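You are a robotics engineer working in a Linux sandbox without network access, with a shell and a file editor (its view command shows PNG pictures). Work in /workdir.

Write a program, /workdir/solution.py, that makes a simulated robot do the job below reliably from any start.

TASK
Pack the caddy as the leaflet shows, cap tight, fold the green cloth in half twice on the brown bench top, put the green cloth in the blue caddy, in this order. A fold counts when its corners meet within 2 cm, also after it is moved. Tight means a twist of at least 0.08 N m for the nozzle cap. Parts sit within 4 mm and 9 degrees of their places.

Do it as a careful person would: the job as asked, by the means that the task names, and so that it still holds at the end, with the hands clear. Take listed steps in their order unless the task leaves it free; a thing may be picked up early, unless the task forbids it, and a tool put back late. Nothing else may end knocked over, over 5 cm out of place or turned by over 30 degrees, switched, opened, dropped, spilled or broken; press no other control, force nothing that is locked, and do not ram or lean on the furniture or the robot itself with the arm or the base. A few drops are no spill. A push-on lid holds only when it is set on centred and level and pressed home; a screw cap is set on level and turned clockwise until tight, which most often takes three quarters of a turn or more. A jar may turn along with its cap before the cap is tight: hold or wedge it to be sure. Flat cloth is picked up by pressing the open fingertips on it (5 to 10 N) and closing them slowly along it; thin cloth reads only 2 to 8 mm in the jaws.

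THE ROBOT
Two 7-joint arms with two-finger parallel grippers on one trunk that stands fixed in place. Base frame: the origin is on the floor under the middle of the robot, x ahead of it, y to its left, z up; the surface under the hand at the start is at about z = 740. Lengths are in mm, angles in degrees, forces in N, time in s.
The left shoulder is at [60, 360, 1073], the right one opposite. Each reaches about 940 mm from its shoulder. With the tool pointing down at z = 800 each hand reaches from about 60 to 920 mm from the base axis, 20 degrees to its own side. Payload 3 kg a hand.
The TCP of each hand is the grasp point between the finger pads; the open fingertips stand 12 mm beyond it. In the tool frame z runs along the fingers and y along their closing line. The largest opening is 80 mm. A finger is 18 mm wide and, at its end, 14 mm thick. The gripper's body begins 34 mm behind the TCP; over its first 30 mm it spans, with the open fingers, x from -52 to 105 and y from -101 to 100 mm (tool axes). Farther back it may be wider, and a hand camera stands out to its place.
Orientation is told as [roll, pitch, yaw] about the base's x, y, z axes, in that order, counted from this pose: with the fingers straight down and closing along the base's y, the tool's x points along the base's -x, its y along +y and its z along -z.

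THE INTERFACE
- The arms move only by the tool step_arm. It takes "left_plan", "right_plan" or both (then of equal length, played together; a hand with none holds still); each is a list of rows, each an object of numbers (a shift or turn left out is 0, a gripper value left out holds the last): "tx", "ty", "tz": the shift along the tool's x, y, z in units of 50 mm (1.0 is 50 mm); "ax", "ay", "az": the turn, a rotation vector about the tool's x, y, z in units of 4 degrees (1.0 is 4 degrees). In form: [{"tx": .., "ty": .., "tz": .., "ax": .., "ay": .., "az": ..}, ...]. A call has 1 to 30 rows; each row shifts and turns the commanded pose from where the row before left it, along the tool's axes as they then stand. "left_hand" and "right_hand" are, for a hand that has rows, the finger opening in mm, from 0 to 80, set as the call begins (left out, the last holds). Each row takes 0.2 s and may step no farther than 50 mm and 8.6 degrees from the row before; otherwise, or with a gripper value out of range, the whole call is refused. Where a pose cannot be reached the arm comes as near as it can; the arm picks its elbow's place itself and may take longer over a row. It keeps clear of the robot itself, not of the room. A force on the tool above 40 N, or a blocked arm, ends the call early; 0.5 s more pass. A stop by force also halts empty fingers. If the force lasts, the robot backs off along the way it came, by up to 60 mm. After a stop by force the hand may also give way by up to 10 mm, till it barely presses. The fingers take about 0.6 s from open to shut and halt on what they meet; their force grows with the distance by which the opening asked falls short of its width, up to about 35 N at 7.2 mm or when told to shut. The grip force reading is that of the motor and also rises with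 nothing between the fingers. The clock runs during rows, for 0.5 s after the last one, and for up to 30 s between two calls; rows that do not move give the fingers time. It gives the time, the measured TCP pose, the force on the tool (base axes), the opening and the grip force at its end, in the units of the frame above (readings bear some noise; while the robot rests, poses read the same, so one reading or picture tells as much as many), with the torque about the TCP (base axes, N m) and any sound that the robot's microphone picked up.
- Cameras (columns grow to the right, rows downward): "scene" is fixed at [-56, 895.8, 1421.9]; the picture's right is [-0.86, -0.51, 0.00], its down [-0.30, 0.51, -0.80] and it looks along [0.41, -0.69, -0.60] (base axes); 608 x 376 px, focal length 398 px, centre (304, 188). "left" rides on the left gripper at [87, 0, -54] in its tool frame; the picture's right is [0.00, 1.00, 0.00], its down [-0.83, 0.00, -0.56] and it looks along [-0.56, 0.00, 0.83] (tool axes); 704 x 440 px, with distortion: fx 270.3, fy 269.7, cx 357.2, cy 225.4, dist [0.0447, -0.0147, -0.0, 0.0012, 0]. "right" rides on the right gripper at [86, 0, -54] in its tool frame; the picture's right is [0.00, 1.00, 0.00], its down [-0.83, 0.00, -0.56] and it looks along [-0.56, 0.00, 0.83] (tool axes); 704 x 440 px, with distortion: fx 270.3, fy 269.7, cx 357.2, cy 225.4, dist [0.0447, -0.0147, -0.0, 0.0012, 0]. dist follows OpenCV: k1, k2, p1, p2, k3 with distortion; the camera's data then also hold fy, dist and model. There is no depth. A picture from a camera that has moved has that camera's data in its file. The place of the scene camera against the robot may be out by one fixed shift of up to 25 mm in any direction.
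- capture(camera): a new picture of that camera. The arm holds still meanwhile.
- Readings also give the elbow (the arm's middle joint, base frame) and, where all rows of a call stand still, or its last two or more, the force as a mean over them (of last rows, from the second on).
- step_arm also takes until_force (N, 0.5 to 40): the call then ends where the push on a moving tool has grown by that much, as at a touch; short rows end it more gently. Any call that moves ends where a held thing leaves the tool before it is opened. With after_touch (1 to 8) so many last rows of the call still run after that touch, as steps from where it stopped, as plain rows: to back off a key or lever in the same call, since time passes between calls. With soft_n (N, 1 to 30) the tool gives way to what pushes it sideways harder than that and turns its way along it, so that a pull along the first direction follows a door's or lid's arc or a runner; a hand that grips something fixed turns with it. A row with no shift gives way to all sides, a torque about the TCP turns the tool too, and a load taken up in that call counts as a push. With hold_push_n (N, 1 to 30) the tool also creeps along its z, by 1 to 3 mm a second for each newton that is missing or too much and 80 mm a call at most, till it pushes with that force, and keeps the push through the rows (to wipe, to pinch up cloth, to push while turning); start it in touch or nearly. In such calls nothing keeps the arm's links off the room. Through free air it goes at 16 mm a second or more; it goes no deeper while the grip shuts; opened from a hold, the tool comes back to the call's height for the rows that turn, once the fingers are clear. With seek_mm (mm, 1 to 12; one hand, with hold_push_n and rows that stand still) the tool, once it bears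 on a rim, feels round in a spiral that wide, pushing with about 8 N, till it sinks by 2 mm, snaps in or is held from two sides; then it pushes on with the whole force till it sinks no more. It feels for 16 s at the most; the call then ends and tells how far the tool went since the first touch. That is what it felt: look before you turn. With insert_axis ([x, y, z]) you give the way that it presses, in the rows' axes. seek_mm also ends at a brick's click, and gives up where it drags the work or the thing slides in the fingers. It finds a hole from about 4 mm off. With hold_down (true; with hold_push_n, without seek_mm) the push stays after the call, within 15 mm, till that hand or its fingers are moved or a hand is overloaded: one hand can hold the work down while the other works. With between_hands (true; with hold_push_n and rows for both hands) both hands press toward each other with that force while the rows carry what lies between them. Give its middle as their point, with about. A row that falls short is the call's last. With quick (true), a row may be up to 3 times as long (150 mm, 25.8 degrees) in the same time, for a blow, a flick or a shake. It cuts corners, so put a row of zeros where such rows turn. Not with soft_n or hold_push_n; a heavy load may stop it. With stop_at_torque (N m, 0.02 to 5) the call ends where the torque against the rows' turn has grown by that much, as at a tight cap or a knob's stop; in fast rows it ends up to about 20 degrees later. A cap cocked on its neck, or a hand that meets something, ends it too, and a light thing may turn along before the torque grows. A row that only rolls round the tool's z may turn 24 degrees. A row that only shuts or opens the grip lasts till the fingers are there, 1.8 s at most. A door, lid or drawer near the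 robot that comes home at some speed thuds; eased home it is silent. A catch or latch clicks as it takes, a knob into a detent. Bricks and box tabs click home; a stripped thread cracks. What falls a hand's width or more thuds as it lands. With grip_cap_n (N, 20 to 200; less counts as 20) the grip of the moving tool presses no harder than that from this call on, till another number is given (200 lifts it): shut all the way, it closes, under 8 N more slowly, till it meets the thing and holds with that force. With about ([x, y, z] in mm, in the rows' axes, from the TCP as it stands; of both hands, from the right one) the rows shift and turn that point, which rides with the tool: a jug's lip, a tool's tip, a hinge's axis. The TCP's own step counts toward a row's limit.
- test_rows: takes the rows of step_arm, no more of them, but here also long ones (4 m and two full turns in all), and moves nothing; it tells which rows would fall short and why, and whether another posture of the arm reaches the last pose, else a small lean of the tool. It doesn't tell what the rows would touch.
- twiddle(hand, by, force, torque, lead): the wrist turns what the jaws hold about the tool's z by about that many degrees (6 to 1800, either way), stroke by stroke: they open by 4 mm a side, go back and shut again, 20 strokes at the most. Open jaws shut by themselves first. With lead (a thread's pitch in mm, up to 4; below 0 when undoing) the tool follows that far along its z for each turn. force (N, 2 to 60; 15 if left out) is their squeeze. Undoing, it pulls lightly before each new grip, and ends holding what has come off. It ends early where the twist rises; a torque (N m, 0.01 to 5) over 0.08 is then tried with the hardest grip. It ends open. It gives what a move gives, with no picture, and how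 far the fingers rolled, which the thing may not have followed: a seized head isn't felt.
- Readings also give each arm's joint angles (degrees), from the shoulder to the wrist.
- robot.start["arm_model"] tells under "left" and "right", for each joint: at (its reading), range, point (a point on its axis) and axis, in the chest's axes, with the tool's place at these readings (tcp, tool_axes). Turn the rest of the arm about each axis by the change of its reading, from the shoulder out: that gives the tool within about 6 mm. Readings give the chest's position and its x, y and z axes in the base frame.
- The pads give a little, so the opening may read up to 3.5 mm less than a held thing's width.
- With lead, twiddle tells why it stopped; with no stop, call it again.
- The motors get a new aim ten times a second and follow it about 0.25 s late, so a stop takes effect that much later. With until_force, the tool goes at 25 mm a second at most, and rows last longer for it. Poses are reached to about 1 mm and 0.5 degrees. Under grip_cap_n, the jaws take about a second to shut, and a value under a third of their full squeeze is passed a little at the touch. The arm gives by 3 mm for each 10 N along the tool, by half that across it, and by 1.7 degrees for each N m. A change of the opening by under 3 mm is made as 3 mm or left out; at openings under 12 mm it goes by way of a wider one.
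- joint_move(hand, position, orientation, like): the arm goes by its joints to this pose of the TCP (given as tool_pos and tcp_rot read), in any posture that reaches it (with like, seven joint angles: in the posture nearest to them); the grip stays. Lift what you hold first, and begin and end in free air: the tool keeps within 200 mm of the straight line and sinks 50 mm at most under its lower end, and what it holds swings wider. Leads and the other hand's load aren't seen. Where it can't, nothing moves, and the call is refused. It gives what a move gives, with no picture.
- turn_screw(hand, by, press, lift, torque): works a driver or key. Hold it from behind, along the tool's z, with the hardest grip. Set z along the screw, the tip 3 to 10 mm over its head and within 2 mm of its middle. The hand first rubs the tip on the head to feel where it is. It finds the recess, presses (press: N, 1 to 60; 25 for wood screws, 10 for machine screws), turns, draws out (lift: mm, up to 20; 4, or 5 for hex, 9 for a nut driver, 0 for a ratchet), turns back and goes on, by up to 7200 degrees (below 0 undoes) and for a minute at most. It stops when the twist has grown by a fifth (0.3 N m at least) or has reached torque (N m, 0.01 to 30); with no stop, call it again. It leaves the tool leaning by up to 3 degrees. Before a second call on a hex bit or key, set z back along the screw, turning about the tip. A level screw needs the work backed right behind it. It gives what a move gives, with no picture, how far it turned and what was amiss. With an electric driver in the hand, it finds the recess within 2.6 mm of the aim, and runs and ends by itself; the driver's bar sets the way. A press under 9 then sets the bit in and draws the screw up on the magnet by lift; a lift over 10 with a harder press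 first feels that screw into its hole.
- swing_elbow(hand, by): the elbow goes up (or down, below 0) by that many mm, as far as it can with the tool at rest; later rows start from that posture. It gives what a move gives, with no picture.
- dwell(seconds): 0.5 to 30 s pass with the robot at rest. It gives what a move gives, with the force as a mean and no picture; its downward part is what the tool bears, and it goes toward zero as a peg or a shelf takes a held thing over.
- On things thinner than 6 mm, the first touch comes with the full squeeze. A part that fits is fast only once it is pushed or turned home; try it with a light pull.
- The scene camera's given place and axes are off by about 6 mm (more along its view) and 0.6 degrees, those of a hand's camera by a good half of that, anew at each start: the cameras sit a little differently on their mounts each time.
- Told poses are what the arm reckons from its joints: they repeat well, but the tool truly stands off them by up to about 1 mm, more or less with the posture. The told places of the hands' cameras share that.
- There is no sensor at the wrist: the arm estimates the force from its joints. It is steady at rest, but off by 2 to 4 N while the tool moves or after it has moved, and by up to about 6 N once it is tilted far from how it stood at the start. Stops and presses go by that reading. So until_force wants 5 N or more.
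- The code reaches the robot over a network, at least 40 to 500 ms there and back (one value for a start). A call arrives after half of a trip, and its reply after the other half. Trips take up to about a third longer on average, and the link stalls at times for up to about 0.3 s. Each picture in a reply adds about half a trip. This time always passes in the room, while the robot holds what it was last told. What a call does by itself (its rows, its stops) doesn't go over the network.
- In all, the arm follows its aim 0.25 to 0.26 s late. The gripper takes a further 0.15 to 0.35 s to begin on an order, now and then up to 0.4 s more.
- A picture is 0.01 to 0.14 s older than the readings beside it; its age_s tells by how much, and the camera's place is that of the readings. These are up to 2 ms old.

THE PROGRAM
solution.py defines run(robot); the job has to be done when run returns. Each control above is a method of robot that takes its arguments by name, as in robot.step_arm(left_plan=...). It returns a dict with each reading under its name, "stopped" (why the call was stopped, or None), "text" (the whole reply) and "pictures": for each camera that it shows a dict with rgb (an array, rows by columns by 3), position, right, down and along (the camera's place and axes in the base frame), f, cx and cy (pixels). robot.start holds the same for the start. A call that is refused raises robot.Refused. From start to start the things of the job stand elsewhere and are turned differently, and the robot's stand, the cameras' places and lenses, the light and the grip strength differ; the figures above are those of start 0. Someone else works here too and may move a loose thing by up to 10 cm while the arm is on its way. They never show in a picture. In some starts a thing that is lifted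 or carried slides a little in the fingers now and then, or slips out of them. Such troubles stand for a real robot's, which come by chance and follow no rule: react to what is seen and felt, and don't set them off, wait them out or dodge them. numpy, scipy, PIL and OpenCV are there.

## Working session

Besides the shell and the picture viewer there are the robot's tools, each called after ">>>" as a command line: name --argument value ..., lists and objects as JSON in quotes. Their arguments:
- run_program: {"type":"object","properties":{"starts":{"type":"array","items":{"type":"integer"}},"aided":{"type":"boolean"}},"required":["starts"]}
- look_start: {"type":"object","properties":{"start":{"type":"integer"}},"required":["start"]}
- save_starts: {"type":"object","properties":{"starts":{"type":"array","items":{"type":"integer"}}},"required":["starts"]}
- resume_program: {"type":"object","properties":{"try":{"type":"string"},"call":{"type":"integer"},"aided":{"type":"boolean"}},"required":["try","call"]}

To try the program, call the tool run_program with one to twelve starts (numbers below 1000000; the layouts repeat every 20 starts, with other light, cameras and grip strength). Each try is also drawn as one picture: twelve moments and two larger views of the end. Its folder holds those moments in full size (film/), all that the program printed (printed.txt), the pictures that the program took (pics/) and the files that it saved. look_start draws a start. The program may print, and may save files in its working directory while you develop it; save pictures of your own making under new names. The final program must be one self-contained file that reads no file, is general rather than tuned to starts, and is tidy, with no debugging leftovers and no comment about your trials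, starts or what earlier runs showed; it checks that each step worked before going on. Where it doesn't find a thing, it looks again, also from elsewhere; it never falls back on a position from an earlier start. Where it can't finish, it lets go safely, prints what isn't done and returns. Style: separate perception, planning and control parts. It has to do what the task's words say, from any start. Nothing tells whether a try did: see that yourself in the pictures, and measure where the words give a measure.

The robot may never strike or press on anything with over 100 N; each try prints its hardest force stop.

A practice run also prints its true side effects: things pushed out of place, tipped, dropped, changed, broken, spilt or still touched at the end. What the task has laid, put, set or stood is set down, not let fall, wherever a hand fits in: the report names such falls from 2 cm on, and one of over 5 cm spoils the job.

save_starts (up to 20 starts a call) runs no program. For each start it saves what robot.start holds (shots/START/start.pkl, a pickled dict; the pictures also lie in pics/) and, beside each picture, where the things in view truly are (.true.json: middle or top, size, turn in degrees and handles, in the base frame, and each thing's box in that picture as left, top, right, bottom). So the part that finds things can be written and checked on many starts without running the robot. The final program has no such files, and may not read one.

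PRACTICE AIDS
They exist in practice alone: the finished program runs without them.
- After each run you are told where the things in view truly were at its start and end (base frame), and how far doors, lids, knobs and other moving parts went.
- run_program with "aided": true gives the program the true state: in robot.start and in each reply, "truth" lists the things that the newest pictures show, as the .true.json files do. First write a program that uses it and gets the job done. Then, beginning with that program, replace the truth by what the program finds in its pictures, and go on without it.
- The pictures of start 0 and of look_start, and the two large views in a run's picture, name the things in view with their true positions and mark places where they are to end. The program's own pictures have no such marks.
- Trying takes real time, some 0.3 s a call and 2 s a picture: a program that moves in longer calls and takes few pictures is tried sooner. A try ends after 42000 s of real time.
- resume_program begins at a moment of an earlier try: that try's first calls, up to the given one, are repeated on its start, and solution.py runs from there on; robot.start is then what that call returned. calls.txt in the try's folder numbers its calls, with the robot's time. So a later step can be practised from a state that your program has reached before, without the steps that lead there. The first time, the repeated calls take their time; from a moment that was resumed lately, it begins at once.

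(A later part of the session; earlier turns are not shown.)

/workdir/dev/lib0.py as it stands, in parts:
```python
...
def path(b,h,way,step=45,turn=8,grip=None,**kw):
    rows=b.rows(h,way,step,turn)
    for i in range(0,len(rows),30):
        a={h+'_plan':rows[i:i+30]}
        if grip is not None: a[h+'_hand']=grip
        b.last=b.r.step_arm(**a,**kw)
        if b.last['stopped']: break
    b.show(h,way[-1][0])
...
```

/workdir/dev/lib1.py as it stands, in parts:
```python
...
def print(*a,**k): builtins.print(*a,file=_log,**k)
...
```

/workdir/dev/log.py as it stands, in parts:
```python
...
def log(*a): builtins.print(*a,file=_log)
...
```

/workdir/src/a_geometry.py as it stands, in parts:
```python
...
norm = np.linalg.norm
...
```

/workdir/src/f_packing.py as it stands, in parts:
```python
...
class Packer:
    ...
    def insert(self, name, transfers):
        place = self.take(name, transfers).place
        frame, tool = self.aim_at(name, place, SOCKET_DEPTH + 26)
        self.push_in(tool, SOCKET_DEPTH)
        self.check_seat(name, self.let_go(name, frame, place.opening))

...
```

View /workdir/dev/v.png

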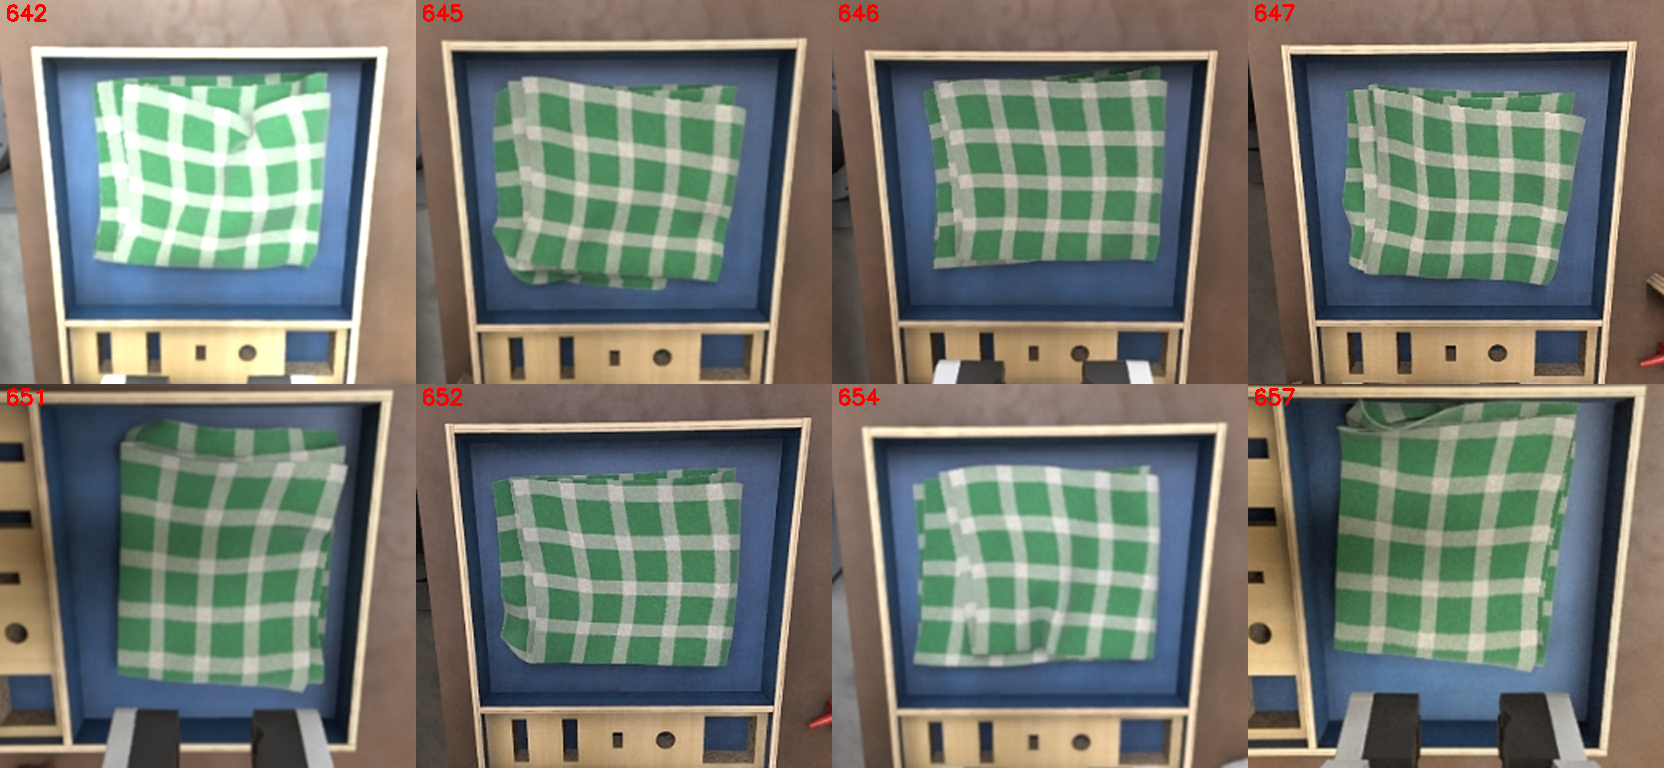

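```bash
mkdir -p /workdir/dev && cd /workdir && cat > dev/c2.py <<'E'
# 2D model of the doubled strip: two chains of 15 links, batch of B variants
import numpy as np, cv2
L0=400/15; N=16; RAD=1.0; G=9810.; DT=4e-4
SA=np.r_[0:15,16:31]; SB=SA+1
EXC=(np.arange(32)[:,None]==SA[None])|(np.arange(32)[:,None]==SB[None])
class Sim:
    def __init__(s,P,kb,muf,muc,quad=True,damp=3.):
        s.P=P.astype(float).copy(); s.V=np.zeros_like(s.P); s.B=len(P); f=lambda v:np.broadcast_to(np.asarray(v,float),(s.B,)).copy()
        s.kb,s.muf,s.muc,s.damp=f(kb),f(muf),f(muc),damp; s.quad=quad
        s.m=np.ones(32); s.m[[0,15,16,31]]=.5
        s.T=np.zeros((s.B,32,30)); s.Tf=np.zeros((s.B,32)); s.n=0; s.edge=-1e9
        s.hold=None; s.caps=np.zeros((s.B,0,2,2)); s.cr=np.zeros(0); s.capv=np.zeros((s.B,0,2)); s.mu_cap=np.zeros(0); s.shots=[]
    def pairs(s):
        P=s.P; A=P[:,SA]; E=P[:,SB]-A; D=P[:,:,None]-A[:,None]
        t=np.clip((D*E[:,None]).sum(-1)/L0**2,0,1); d=np.linalg.norm(D-t[...,None]*E[:,None],axis=-1)
        s.pb,s.pn,s.ps=np.nonzero((d<7)&~EXC); s.ia=s.pb*32+SA[s.ps]; s.ib=s.ia+1; s.i=s.pb*32+s.pn; s.it=s.i*30+s.ps
    def step(s):
        if s.n%15==0: s.pairs()
        s.n+=1; B=s.B; Z=(s.P[...,0]+1j*s.P[...,1]); W=(s.V[...,0]+1j*s.V[...,1])
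        F=-1j*G*s.m-s.damp*W*s.m
        z=Z.reshape(B,2,16); w=W.reshape(B,2,16); f=F.reshape(B,2,16)
        e=np.diff(z); l=np.abs(e); u=e/l; t=(4e5*(l-L0)+150*(np.diff(w)*u.conj()).real)*u; f[...,:-1]+=t; f[...,1:]-=t
        if s.quad: c=np.diff(e)*s.kb[:,None,None]+np.diff(w,2)*s.kb[:,None,None]*.02; f[...,:-2]-=c; f[...,1:-1]+=2*c; f[...,2:]-=c
        else:
            th=np.angle(u[...,1:]*u[...,:-1].conj()); om=(np.diff(w)*u.conj()).imag/L0; tq=(th+.02*np.diff(om))*s.kb[:,None,None]*L0
            a=1j*u[...,:-1]*tq; b=1j*u[...,1:]*tq; f[...,:-2]-=a; f[...,1:-1]+=a+b; f[...,2:]-=b
        # floor
        pen=(RAD-Z.imag)*(Z.real>s.edge)*(Z.imag>-4); Nn=np.maximum(2e5*pen-150*W.imag*(pen>0),0)*(pen>0); lim=Nn*s.muf[:,None]
        s.Tf=np.clip(s.Tf+W.real*DT*1e5,-lim,lim); F+=1j*Nn-np.clip(s.Tf+100*W.real,-lim,lim)
        # self contact
        z=Z.ravel(); w=W.ravel(); A=z[s.ia]; E=z[s.ib]-A; D=z[s.i]-A; t=np.clip((D*E.conj()).real/np.abs(E)**2,0,1); D=D-t*E; d=np.abs(D)+1e-9; n=D/d
        rv=(w[s.i]-w[s.ia]*(1-t)-w[s.ib]*t)*n.conj(); pen=2*RAD-d; Nn=np.maximum(1e5*pen-60*rv.real,0)*(pen>0); lim=Nn*s.muc[s.pb]
        T=s.T.ravel(); tt=np.clip(T[s.it]+rv.imag*DT*5e4,-lim,lim); T[s.it]=tt; c=(Nn-1j*np.clip(tt+40*rv.imag,-lim,lim))*n
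        idx=np.r_[s.i,s.ia,s.ib]; val=np.r_[c,-c*(1-t),-c*t]; F+=(np.bincount(idx,val.real,B*32)+1j*np.bincount(idx,val.imag,B*32)).reshape(B,32)
        # capsules (walls, fingers)
        if len(s.cr):
            C=s.caps[...,0]+1j*s.caps[...,1]; CV=(s.capv[...,0]+1j*s.capv[...,1])[...,None]; r=s.cr[None,:,None]+RAD; mu=s.mu_cap[None,:,None]
            def force(D,rel):
                d=np.abs(D)+1e-9; n=D/d; pen=r-d; rv=rel*n.conj(); Nn=np.maximum(1e5*pen-60*rv.real,0)*(pen>0); return (Nn-1j*np.clip(250*rv.imag,-mu*Nn,mu*Nn))*n
            A=C[:,:,0,None]; E=C[:,:,1,None]-A; D=Z[:,None]-A; t=np.clip((D*E.conj()).real/np.abs(E)**2,0,1); F+=force(D-t*E,W[:,None]-CV).sum(1)
            a=Z[:,None,SA]; E=Z[:,None,SB]-a; t=np.clip(((A-a)*E.conj()).real/np.abs(E)**2,0,1); c=force(a+t*E-A,W[:,None,SA]*(1-t)+W[:,None,SB]*t-CV)
            F[:,SA]+=(c*(1-t)).sum(1); F[:,SB]+=(c*t).sum(1)
        W=W+F/s.m*DT; Zn=Z+W*DT
        if s.hold is not None:
            ids,loc=s.hold; g=s.tcp[:,None]+loc*s.dirn[:,None]; W[:,ids]=(g-Z[:,ids])/DT; Zn[:,ids]=g
        s.P=np.stack([Zn.real,Zn.imag],-1); s.V=np.stack([W.real,W.imag],-1)
    def go(s,x,z,ang,dur,opening=None):
        """ang: direction of the hem (deg, 90 = up)"""
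        f=lambda v:np.broadcast_to(np.asarray(v,float),(s.B,)); p1=f(x)+1j*f(z); a1=f(ang); p0,a0=s.tcp.copy(),s.ang.copy(); n=int(dur/DT); o0=getattr(s,'op',4.)
        for k in range(1,n+1):
            old=s.tcp; s.tcp=p0+(p1-p0)*k/n; s.ang=a0+(a1-a0)*k/n; s.dirn=np.exp(1j*np.radians(s.ang))
            if opening is not None: s.op=o0+(opening-o0)*k/n
            if s.hold is None and s.fingers:
                for j,sg in enumerate((-1,1)):
                    a=s.tcp+s.dirn*(-8+1j*sg*(s.op/2+7)); b=a+s.dirn*60; v=(s.tcp-old)/DT
                    s.caps[:,-2+j]=np.stack([np.c_[a.real,a.imag],np.c_[b.real,b.imag]],1); s.capv[:,-2+j]=np.c_[v.real,v.imag]
            s.step()
        s.shots.append((s.P.copy(),s.caps.copy(),s.cr.copy()))
    fingers=False
    def add(s,a,b,r,mu):
        c=np.zeros((s.B,1,2,2)); c[:,0,0]=a; c[:,0,1]=b; s.caps=np.concatenate([s.caps,c],1); s.cr=np.r_[s.cr,r]; s.mu_cap=np.r_[s.mu_cap,mu]; s.capv=np.zeros((s.B,len(s.cr),2))
    def release(s,op):
        s.hold=None; s.fingers=True; s.op=op
        for _ in range(2): s.add((0,900),(0,999),7,.8)
    def draw(s,bs,path='/workdir/dev/v.png',x0=-170,x1=170,z1=150,k=.9,ks=None):
        rows=[]
        for b in bs:
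            row=[]
            for P,C,R in [s.shots[i] for i in ks] if ks else s.shots:
                im=np.full((int((z1+10)*k),int((x1-x0)*k),3),255,np.uint8); px=lambda p:np.int32(np.c_[(p[...,0]-x0)*k,(z1-p[...,1])*k]*16)
                for c,r in zip(C[b],R): q=px(c); cv2.line(im,tuple(map(int,q[0])),tuple(map(int,q[1])),(200,200,200),int(2*r*k),16,4)
                cv2.line(im,(0,int(z1*k)),(999,int(z1*k)),(150,150,150)); cv2.polylines(im,[px(P[b,:16])],False,(0,120,0),1,16,4); cv2.polylines(im,[px(P[b,16:])],False,(0,0,220),1,16,4); im[:,-1]=0; row.append(im)
            rows.append(np.hstack(row))
        cv2.imwrite(path,np.vstack(rows))
def hanging(offs,x,z,kb,muf,muc,hem=13,**k):
    """offs (B,4): how far L1..L4 stick out; L1 on the -x side"""
    B=len(offs); P=np.zeros((B,32,2)); x=np.broadcast_to(np.asarray(x,float),(B,))
    for b in range(B):
        for c,w in enumerate((14,9)):
            side=np.array([3,w*.3+2]+[w]*6) if c==0 else np.array([1,w*.3]+[w]*6); zz=hem-np.arange(8)*L0+c*np.r_[0,0,np.linspace(1,5,6)]
            P[b,16*c:16*c+16]=np.c_[np.r_[-side,side[::-1]]+x[b],np.r_[zz,zz[::-1]]+z]
    s=Sim(P,kb,muf,muc,**k); ids=[0,1,16,17,31,30,15,14]; lat=np.repeat([3,1,-1,-3],2)*1j
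    s.tcp=x+1j*z; s.ang=np.full(B,90.); base=hem-np.tile([0,L0],4)+lat; o=np.repeat(offs,2,1)
    d=s.damp; s.damp=25
    for k in range(1,21): s.hold=(ids,base+o*k/20); s.go(x,z,90,.02)
    s.go(x,z,90,.3); s.damp=d; s.shots=s.shots[-1:]; return s
def ends(s): return s.P[:,[0,16,31,15],0]
E
cat > /tmp/s1.py <<'E'
import sys,time; sys.path.insert(0,'/workdir/dev'); from c2 import *
np.set_printoptions(precision=0,suppress=True,linewidth=200)
kb=np.repeat([100,300,900,2700],2); d4=np.tile([0,14],4); offs=np.c_[0*d4,0*d4+6,d4+7,d4]; offs=offs-offs.mean(1,keepdims=True)
for quad in (True,False):
    t=time.time(); s=hanging(offs,106,211,kb if quad else kb/2,.4,.5,quad=quad); s.add((129,32),(129,0),4,.4); s.add((-129,32),(-129,0),4,.4)
    for x,z,d in ((103,178,.4),(45,120,.8),(-25,64,.9),(-60,36,.6)): s.go(x,z,90,d)
    s.release(8); s.go(-60,36,90,.4,18); s.go(-72,46,95,.25); s.go(-102,52,100,.6); s.go(-106,76,100,.4); s.go(-60,170,90,.5)
    e=-ends(s); print(time.time()-t); print(np.c_[kb,d4,(e-e[:,:1])[:,1:],(e-e[:,:1]-offs+offs[:,:1])[:,1:],s.P[...,1].max(1)])
    s.draw(range(8),'/workdir/dev/v%d.png'%quad,ks=(0,2,3,4,5,9),k=.85,z1=120)
E
OMP_NUM_THREADS=1 timeout 550 python3 /tmp/s1.py
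```

```text
5.868938684463501
[[ 100.    0.  -22.  -21.  -31.  -28.  -28.  -31.   25.]
 [ 100.   14.   -2.   -2.  -13.   -8.  -23.  -27.   29.]
 [ 300.    0.   -2.   -6.  -15.   -8.  -13.  -15.   31.]
 [ 300.   14.    3.    0.   -9.   -3.  -21.  -23.   33.]
 [ 900.    0.    2.  -24.  -31.   -4.  -31.  -31.   16.]
 [ 900.   14.    1.    9.   -1.   -5.  -12.  -15.   29.]
 [2700.    0.    1.  -24.  -29.   -5.  -31.  -29.   10.]
 [2700.   14.    7.  -20.  -28.    1.  -41.  -42.   11.]]
6.127196311950684
[[ 100.    0.   -0.   -3.  -18.   -6.  -10.  -18.   30.]
 [ 100.   14.    1.    7.   -6.   -5.  -14.  -20.   27.]
 [ 300.    0.  -32.  -31.  -35.  -38.  -38.  -35.   32.]
 [ 300.   14.    0.   -0.  -11.   -6.  -21.  -25.   30.]
 [ 900.    0.    1.   -6.  -16.   -5.  -13.  -16.   35.]
 [ 900.   14.    1.    8.   -6.   -5.  -13.  -20.   29.]
 [2700.    0.   -1.  -22.  -39.   -7.  -29.  -39.   39.]
 [2700.   14.    1.   -4.  -16.   -5.  -25.  -30.   38.]]
```

View /workdir/dev/v0.png

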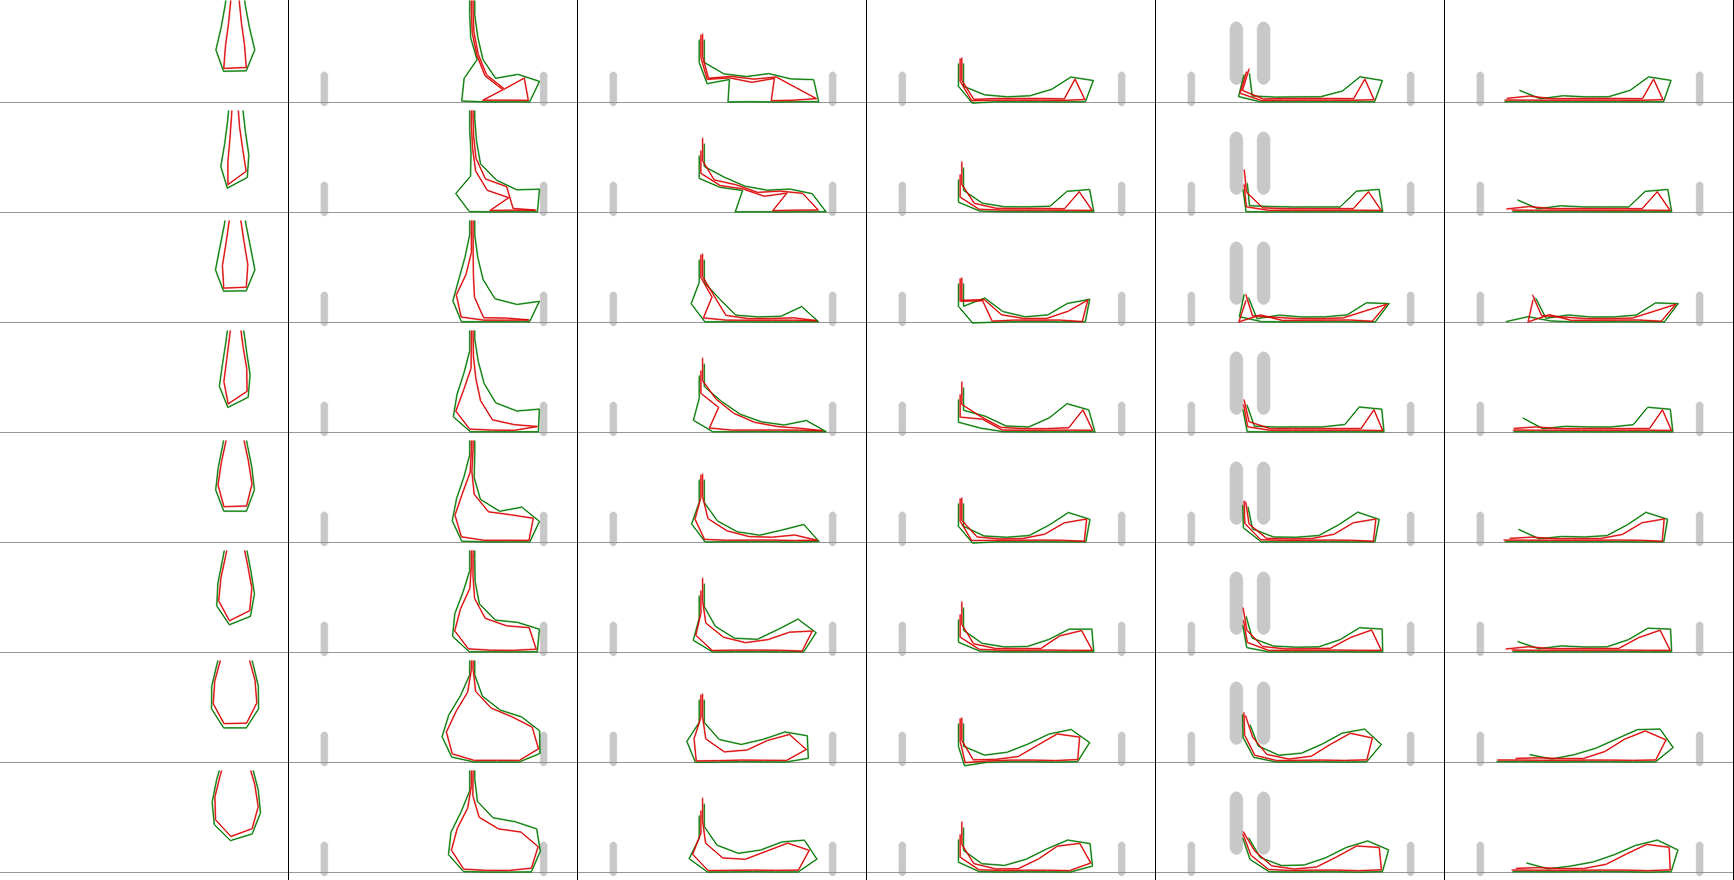

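View /workdir/dev/v1.png

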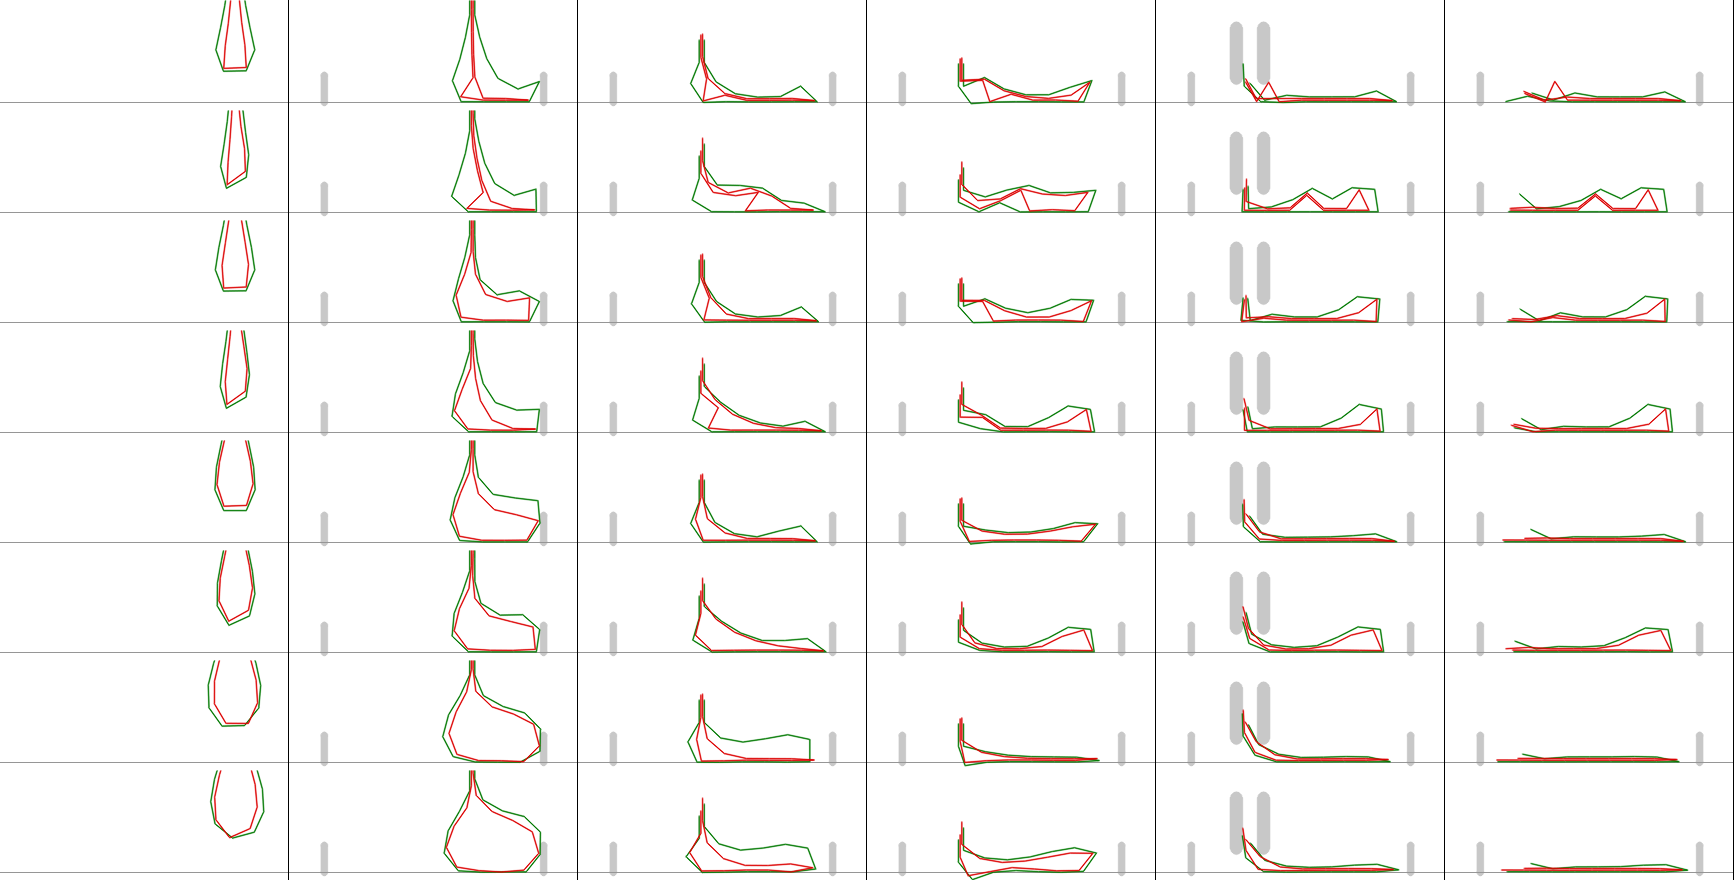

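```bash
cd /workdir && sed -i 's/\*(Z.real>s.edge)\*(Z.imag>-4)/*(Z.real>s.edge)*((Z.imag>-4)|(Z.real>s.edge+30))/' dev/c2.py && cat > dev/c3.py <<'E'
import sys,time; sys.path.insert(0,'/workdir/dev'); from c2 import *
np.set_printoptions(precision=0,suppress=True,linewidth=200)
def trial(name,path,flip=False,B=40,d4=(-6,8),wipe=None,edge=-1e9,draw=None,op=18,speed=100,seed=1):
    """always drawn as laid toward -x; flip reverses the layer order"""
    r=np.random.default_rng(seed); kb=np.exp(r.uniform(np.log(100),np.log(450),B)); muf=r.uniform(.3,.6,B); muc=r.uniform(.3,.8,B)
    d=r.uniform(*d4,B); offs=np.c_[0*d,r.normal(6,1,B),d+r.normal(8,3,B),d]; o=offs[:,::-1] if flip else offs; o=o-o.mean(1,keepdims=True)+r.uniform(-3,6,(B,1))
    x,z,a=path[0][:3]; s=hanging(o,x,z,kb,muf,muc,quad=False); s.edge=edge; s.add((129,32),(129,0),4,.4); s.add((-129,32),(-129,0),4,.4)
    if a: s.go(x,z,90+a,1.)
    for p in path[1:]:
        dur=p[3] if len(p)>3 else max(np.hypot(p[0]-x,p[1]-z)/speed,abs(p[2]-a)/40,.2); x,z,a=p[:3]; s.go(x,z,90+a,dur)
    s.go(x,z,90+a,.3); s.shots.pop()
    s.release(8); s.go(x,z,90+a,.4,op); X,Z=x,z
    for dx,dz,t in wipe or ((12,10,5),(42,16,10),(46,40,10),(0,135,0)):
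        s.go(x-dx,z+dz,90+t,max(np.hypot(x-dx-X,z+dz-Z)/(60 if dz<100 else 200),.2)); X,Z=x-dx,z+dz
    c=s.P[:,[0,16,31,15]]; e=-c[...,0]; sh=(e-e[:,:1]-o+o[:,:1])[:,1:]; sp=np.linalg.norm(c[:,:,None]-c[:,None],axis=-1).max((1,2))
    print('%-14s'%name,'shift med',np.median(sh,0),'p10',np.percentile(sh,10,0),'p90',np.percentile(sh,90,0),'spread med %.0f ok %.2f'%(np.median(sp),(sp<18.5).mean()),'hem %.0f crease %.0f top %.0f'%(-np.median(e.max(1)),np.median(s.P[...,0].max(1)),np.median(s.P[...,1].max(1))),flush=True)
    if draw: s.draw(draw[0],ks=draw[1],k=.8,z1=130,x0=-150,x1=200)
    return s,sp
OLD=[(106,211,0),(103,178,0),(45,120,0),(-25,64,0),(-60,36,0)]
TIP=[(82,230,60),(82,200,60),(80,165,60),(30,112,45),(-28,64,12),(-60,36,0)]
E
cat > /tmp/s2.py <<'E'
exec(open('/workdir/dev/c3.py').read())
V={'old':dict(path=OLD),'oldB':dict(path=OLD,d4=(11,17)),'tip':dict(path=TIP),'oldflip':dict(path=OLD,flip=True),
'wall1':dict(path=[(160,215,0),(155,190,0),(70,150,0),(10,95,0),(-30,60,0),(-60,36,0)],flip=True),
'wall2':dict(path=[(200,215,0),(195,185,0),(120,130,0),(40,80,0),(-20,50,0),(-60,36,0)],flip=True),
'wall3':dict(path=[(140,235,0),(130,215,0),(70,165,0),(10,105,0),(-35,60,0),(-60,36,0)],flip=True),
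'drag':dict(path=[(110,211,0),(105,192,0),(60,160,0),(-10,95,0),(-45,60,0),(-65,36,0)],flip=True)}
for k in list(V)[int(sys.argv[1])::2]: trial(k,**V[k])
E
for i in 0 1; do OMP_NUM_THREADS=1 timeout 550 python3 /tmp/s2.py $i & done; wait
```

```text
oldB           shift med [ -5. -14. -19.] p10 [ -6. -29. -33.] p90 [ -2. -12. -18.] spread med 17 ok 0.72 hem -99 crease 96 top 28
old            shift med [ -5. -13. -16.] p10 [ -7. -34. -41.] p90 [ -3. -10. -12.] spread med 22 ok 0.25 hem -98 crease 94 top 31
oldflip        shift med [ -7. -15. -17.] p10 [-27. -33. -37.] p90 [ -3. -10. -14.] spread med 24 ok 0.03 hem -100 crease 96 top 31
tip            shift med [ -5. -13. -17.] p10 [ -6. -33. -38.] p90 [ -3. -10. -13.] spread med 23 ok 0.25 hem -100 crease 95 top 31
wall2          shift med [ -5. -10. -14.] p10 [ -6. -13. -17.] p90 [ -3.  -7. -11.] spread med 21 ok 0.12 hem -98 crease 96 top 30
wall1          shift med [ -5.  -9. -14.] p10 [ -6. -16. -18.] p90 [ -2.  -7. -12.] spread med 22 ok 0.15 hem -99 crease 96 top 30
drag           shift med [ -6. -24. -29.] p10 [-34. -51. -56.] p90 [ -2. -10. -15.] spread med 40 ok 0.05 hem -113 crease 92 top 28
wall3          shift med [ -5. -12. -16.] p10 [-48. -66. -75.] p90 [ -3.  -8. -14.] spread med 27 ok 0.05 hem -101 crease 95 top 33
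```

```bash
cd /workdir && cat >> dev/c3.py <<'E'
def fold2(name,path,B=48,wipe=None,draw=None,op=18,speed=100,seed=1,err=3,shift=0,show=True):
    """path: (x of TCP + hem - L1, z, tip); laid toward +x. L1 at x=100"""
    r=np.random.default_rng(seed); kb=np.exp(r.uniform(np.log(100),np.log(450),B)); muf=r.uniform(.3,.6,B); muc=r.uniform(.3,.8,B)
    hem=r.uniform(9,19,B); h3=hem-r.normal(3.5,1,B); P=np.zeros((B,32,2)); X0=-160+r.normal(0,err,B)+shift
    # start: the clamp high above, the cloth hanging from it
    for b in range(B):
        for c in range(2):
            pts=np.array([[100+6*c,1+2*c],[-108+2*c,1+2*c],[-95+2*c,80],[-82+2*c,160],[-82+2*c,300]]); L=np.r_[0,np.cumsum(np.linalg.norm(np.diff(pts,axis=0),axis=1))]
            P[b,16*c:16*c+16]=np.c_[np.interp(np.arange(16)*L0,L,pts[:,0]),np.interp(np.arange(16)*L0,L,pts[:,1])]
    s=Sim(P,kb,muf,muc,quad=False); s.tcp=np.full(B,-81.)+1j*(P[:,15,1]-hem); s.ang=np.full(B,90.); ids=[15,14,31,30]
    l0=(P[:,ids,1]-s.tcp.imag[:,None]); l1=np.c_[hem,hem-L0,h3,h3-L0]; lat=np.array([1,1,-1,-1])*1j; d=s.damp; s.damp=20
    for k in range(1,11): s.hold=(ids,l0+(l1-l0)*k/10+lat); s.go(-81,s.tcp.imag,90,.03)
    s.damp=d; s.go(-70-hem,168,90,.6); s.shots=s.shots[-1:]; e=r.normal(0,err,B)+shift; L1=s.P[:,0,0].copy(); x,z,a=-170,168,0
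    for p in path:
        dur=p[3] if len(p)>3 else max(np.hypot(p[0]-x,p[1]-z)/speed,abs(p[2]-a)/40,.2); x,z,a=p[:3]; s.go(L1+x-hem+e,z,90-a,dur)
    s.go(L1+x-hem+e,z,90-a,.3); s.shots.pop(); s.release(6); s.go(L1+x-hem+e,z,90-a,.4,op); X,Z=x,z
    for dx,dz,t in wipe or ((12,10,5),(42,16,10),(46,40,10),(0,135,0)):
        s.go(L1+x-hem+e+dx,z+dz,90-t,max(np.hypot(x+dx-X,z+dz-Z)/(60 if dz<100 else 200),.2)); X,Z=x+dx,z+dz
    c=s.P[:,[0,16,31,15]]; d=c[:,1:,0]-c[:,:1,0]; sp=np.linalg.norm(c[:,:,None]-c[:,None],axis=-1).max((1,2))
    print('%-14s'%name,'d med',np.median(d,0),'p10',np.percentile(d,10,0),'p90',np.percentile(d,90,0),'spread med %.0f ok %.2f'%(np.median(sp),(sp<18.5).mean()),'drag %.0f top %.0f z4 %.0f'%(np.median(c[:,0,0]-L1),np.median(s.P[...,1].max(1)),np.median(c[:,3,1])),flush=True)
    if draw: s.draw(draw[0],ks=draw[1],k=.85,z1=110,x0=-140,x1=190)
    return s,d
E
cat > /tmp/s3.py <<'E'
exec(open('/workdir/dev/c3.py').read())
V={}
for r in (-62,-52,-43,-35,-27): V['r%d'%r]=dict(path=[(-97+max(r+43,0),91,0),(r,45,0),(r+28,25,0)])
V['r-43']['draw']=(range(8),(1,2,3,4,6,8))
V['052']=dict(path=[(-107,86,0),(-60,45,0),(-40,25,0),(-15,25,0)])
for k in list(V)[int(sys.argv[1])::2]: fold2(k,**V[k])
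E
for i in 0 1; do OMP_NUM_THREADS=1 timeout 550 python3 /tmp/s3.py $i & done; wait
```

```text
r-52           d med [ 11. -14. -16.] p10 [  6. -21. -27.] p90 [ 16.  -9. -10.] spread med 29 ok 0.04 drag 0 top 24 z4 7
r-62           d med [  6. -22. -27.] p10 [  6. -26. -30.] p90 [ 13. -19. -21.] spread med 34 ok 0.00 drag -0 top 17 z4 7
r-35           d med [13. -2. -3.] p10 [  6. -21. -24.] p90 [26.  5.  4.] spread med 29 ok 0.31 drag 5 top 27 z4 7
r-43           d med [13. -6. -7.] p10 [  6. -20. -27.] p90 [25. -2. -3.] spread med 29 ok 0.23 drag 0 top 27 z4 7
r-27           d med [16. -1. -3.] p10 [  6. -21. -24.] p90 [26. 13. 13.] spread med 29 ok 0.29 drag 13 top 27 z4 7
052            d med [13. -5. -7.] p10 [  6. -20. -23.] p90 [25. -1. -3.] spread med 28 ok 0.27 drag 0 top 27 z4 7
```

View /workdir/dev/v.png

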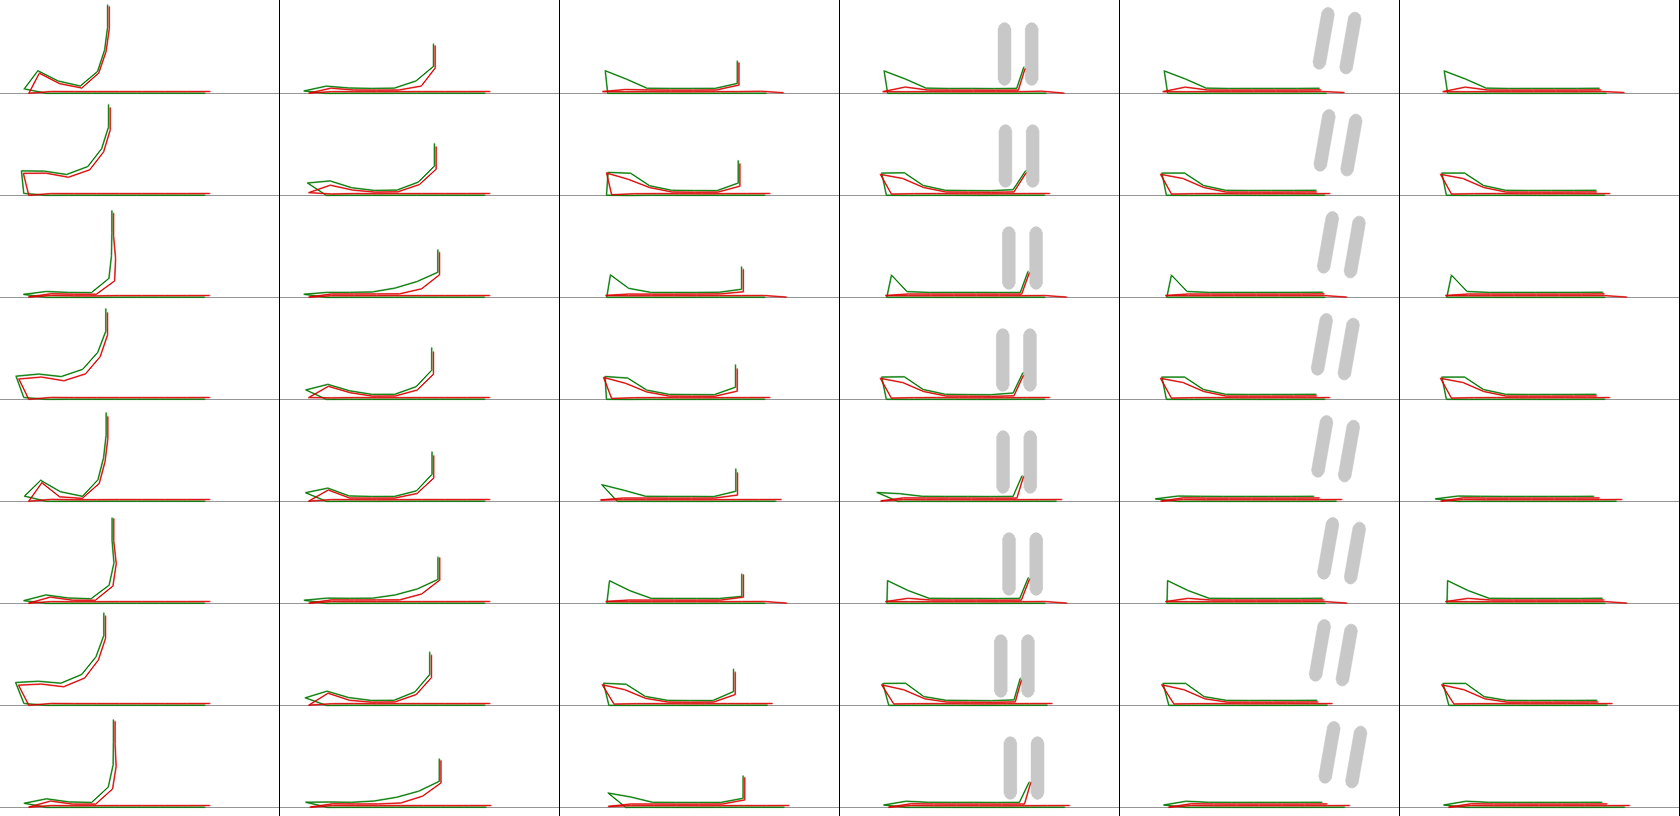

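```bash
cd /workdir && grep -n -A22 "far_corners {" runs/050_start625/log.txt | cut -c1-250 | head -40
```

```text
63:far_corners {'right': array([696., 164.,   0.]), 'left': array([703., 328.,   0.])} own [[577, 185, 847], [579, 176, 844], [694, 165, 743], [688, 166, 741]] [0.4s]
64-   #54 step_ t116(679) fold_strip  r [632.2, 184.8, 784.7] [0.1, 45.0, -92.5] F[-2.3, 7.0, 1.9] w2.7 q[35, 59, 8, 77, 66, 28, 74] l [650.4, 296.0, 785.4] [0.1, 44.9, 87.4] F[1.1, -6.2, 0.0] w2.7 q[-29, 44, 27, 110, 38, 45, 50] 
65-ST step>fold_strip L1 [688, 166, 741] [[6, -1, 2], [-56, 8, 56], [-56, 17, 60]] 86.8
66-   #55 pic v014 step>fold_strip>far_corners>look
67-   #56 pic v015 step>fold_strip>far_corners>look
68:far_corners {'right': array([695., 164.,   0.]), 'left': array([701., 327.,   0.])} own [[632, 183, 800], [632, 174, 796], [694, 165, 743], [688, 166, 741]] [0.4s]
69-   #57 step_ t117(698) fold_strip  r [658.7, 184.4, 767.3] [0.1, 45.1, -92.4] F[-4.4, 6.8, 4.3] w2.7 q[35, 65, 7, 69, 64, 31, 77] l [676.1, 294.8, 765.3] [0.3, 45.2, 88.1] F[0.6, -7.5, 1.5] w2.7 q[-26, 49, 26, 103, 36, 46, 51] 
70-ST step>fold_strip L1 [698, 171, 741] [[6, 0, 2], [-39, 2, 38], [-40, 11, 42]] 61.9
71-   #58 step_ t120(721) grip  r [659.1, 184.9, 768.2] [0.1, 45.2, -92.3] F[-3.0, 1.2, -0.4] w17.6 q[35, 65, 6, 69, 64, 31, 77] l [676.4, 293.8, 765.9] [0.0, 45.0, 87.9] F[2.6, 0.7, 0.3] w17.6 q[-26, 49, 26, 103, 37, 46, 51] 
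72-ST fold_strip>grip L1 [698, 170, 741] [[6, 0, 2], [-33, -1, 33], [-38, 4, 41]] 58.9
73-   #59 step_ t124(739) fold_strip  r [659.2, 181.2, 898.6] [-0.2, 45.0, -92.6] F[-3.0, 3.0, -1.9] w17.6 q[36, 49, 4, 79, 59, 36, 86] l [676.6, 298.5, 899.3] [0.0, 44.9, 87.9] F[2.7, -0.8, 1.8] w17.6 q[-29, 33, 27, 108, 38, 55, 58] 
74-ST step>fold_strip L1 [698, 170, 741] [[6, -1, 2], [12, -3, 3], [4, 2, 5]] 12.7
75-   #60 step_ t127(744) enter  r [479.9, -279.8, 1050.6] [-0.1, 0.2, -0.3] F[-1.5, 1.0, 0.6] w17.6 q[23, -20, -12, 142, -5, 57, 15] 
76-   #61 step_ t129(749) withdraw  l [575.0, 299.1, 1049.2] [0.2, 44.9, 87.9] F[2.6, -0.1, -0.1] w17.6 q[-35, 1, 28, 125, 47, 71, 58] 
77-   #62 joint t133(756) enter  l [547.9, 214.9, 1049.8] [0.0, 20.2, -89.9] F[-1.8, -0.9, -1.1] w17.6 q[4, -1, 18, 122, -20, 68, -58] 
78-   #63 step_ t134(758) reach  l [547.9, 214.5, 1059.6] [0.2, 19.7, -90.3] F[0.3, 0.8, -0.2] w17.6 q[4, -2, 18, 122, -19, 68, -59] 
79-   #64 pic v016 step>find_cloth>look_from>look
80-find_cloth size [203.3 163.2] full 0.97 centre [606.  241.8] head 1.8 err [[-2, -1]] own [[702, 172, 746], [710, 167, 744], [704, 169, 743], [698, 170, 741]] SPREAD 12.7 [[6, -1, 2], [12, -3, 3], [4, 2, 5]] [0.4s]
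81-   #65 step_ t136(767) enter  r [527.8, -126.7, 1050.6] [-0.2, 16.0, -0.2] F[-2.3, -0.7, -0.4] w17.6 q[30, 5, -6, 113, 7, 77, 22] 
82-   #66 pic v017 step>stow>find_caddy>look_from>look
83-   #67 step_ t138(772) enter  r [479.5, -281.4, 1050.7] [0.0, 0.2, 0.0] F[-2.8, 1.0, -0.9] w17.6 q[22, -20, -11, 142, -4, 57, 14] 
84-refit caddy [ 519.4 -160.2  739.9]/[-0.  0.] q0.88 err [-0.6 -0.2 -0.1] true [520.0, -160.0, 761.0] yaw -90.0 tilt 0 [0.0s]
85-shoves c18 left (91,0)->(-89,0) to [414. 269.   0.] -180 [0.8s]
86-   #68 step_ t145(791) withdraw  l [547.6, 214.5, 1050.3] [0.2, 19.8, -90.2] F[-1.4, 1.4, 2.8] w17.6 q[4, -1, 18, 123, -20, 67, -59] 
87-   #69 joint t149(800) enter  l [584.8, 271.3, 917.2] [0.2, -0.1, 92.0] F[-1.0, 1.2, 0.0] w17.6 q[28, 11, -18, 130, 5, 40, 98] 
88-   #70 step_ t151(803) shove  l [585.1, 271.3, 835.9] [-0.4, 0.1, 91.9] F[0.0, 0.5, 0.0] w78.4 q[26, 21, -15, 131, 11, 29, 93] 
89-ST clamp_overhang>shove L1 [698, 170, 741] [[6, -1, 2], [12, -3, 3], [4, 2, 5]] 12.7
90-   #71 pic v018 step>stow>clamp_overhang>shove>confirm>look
```

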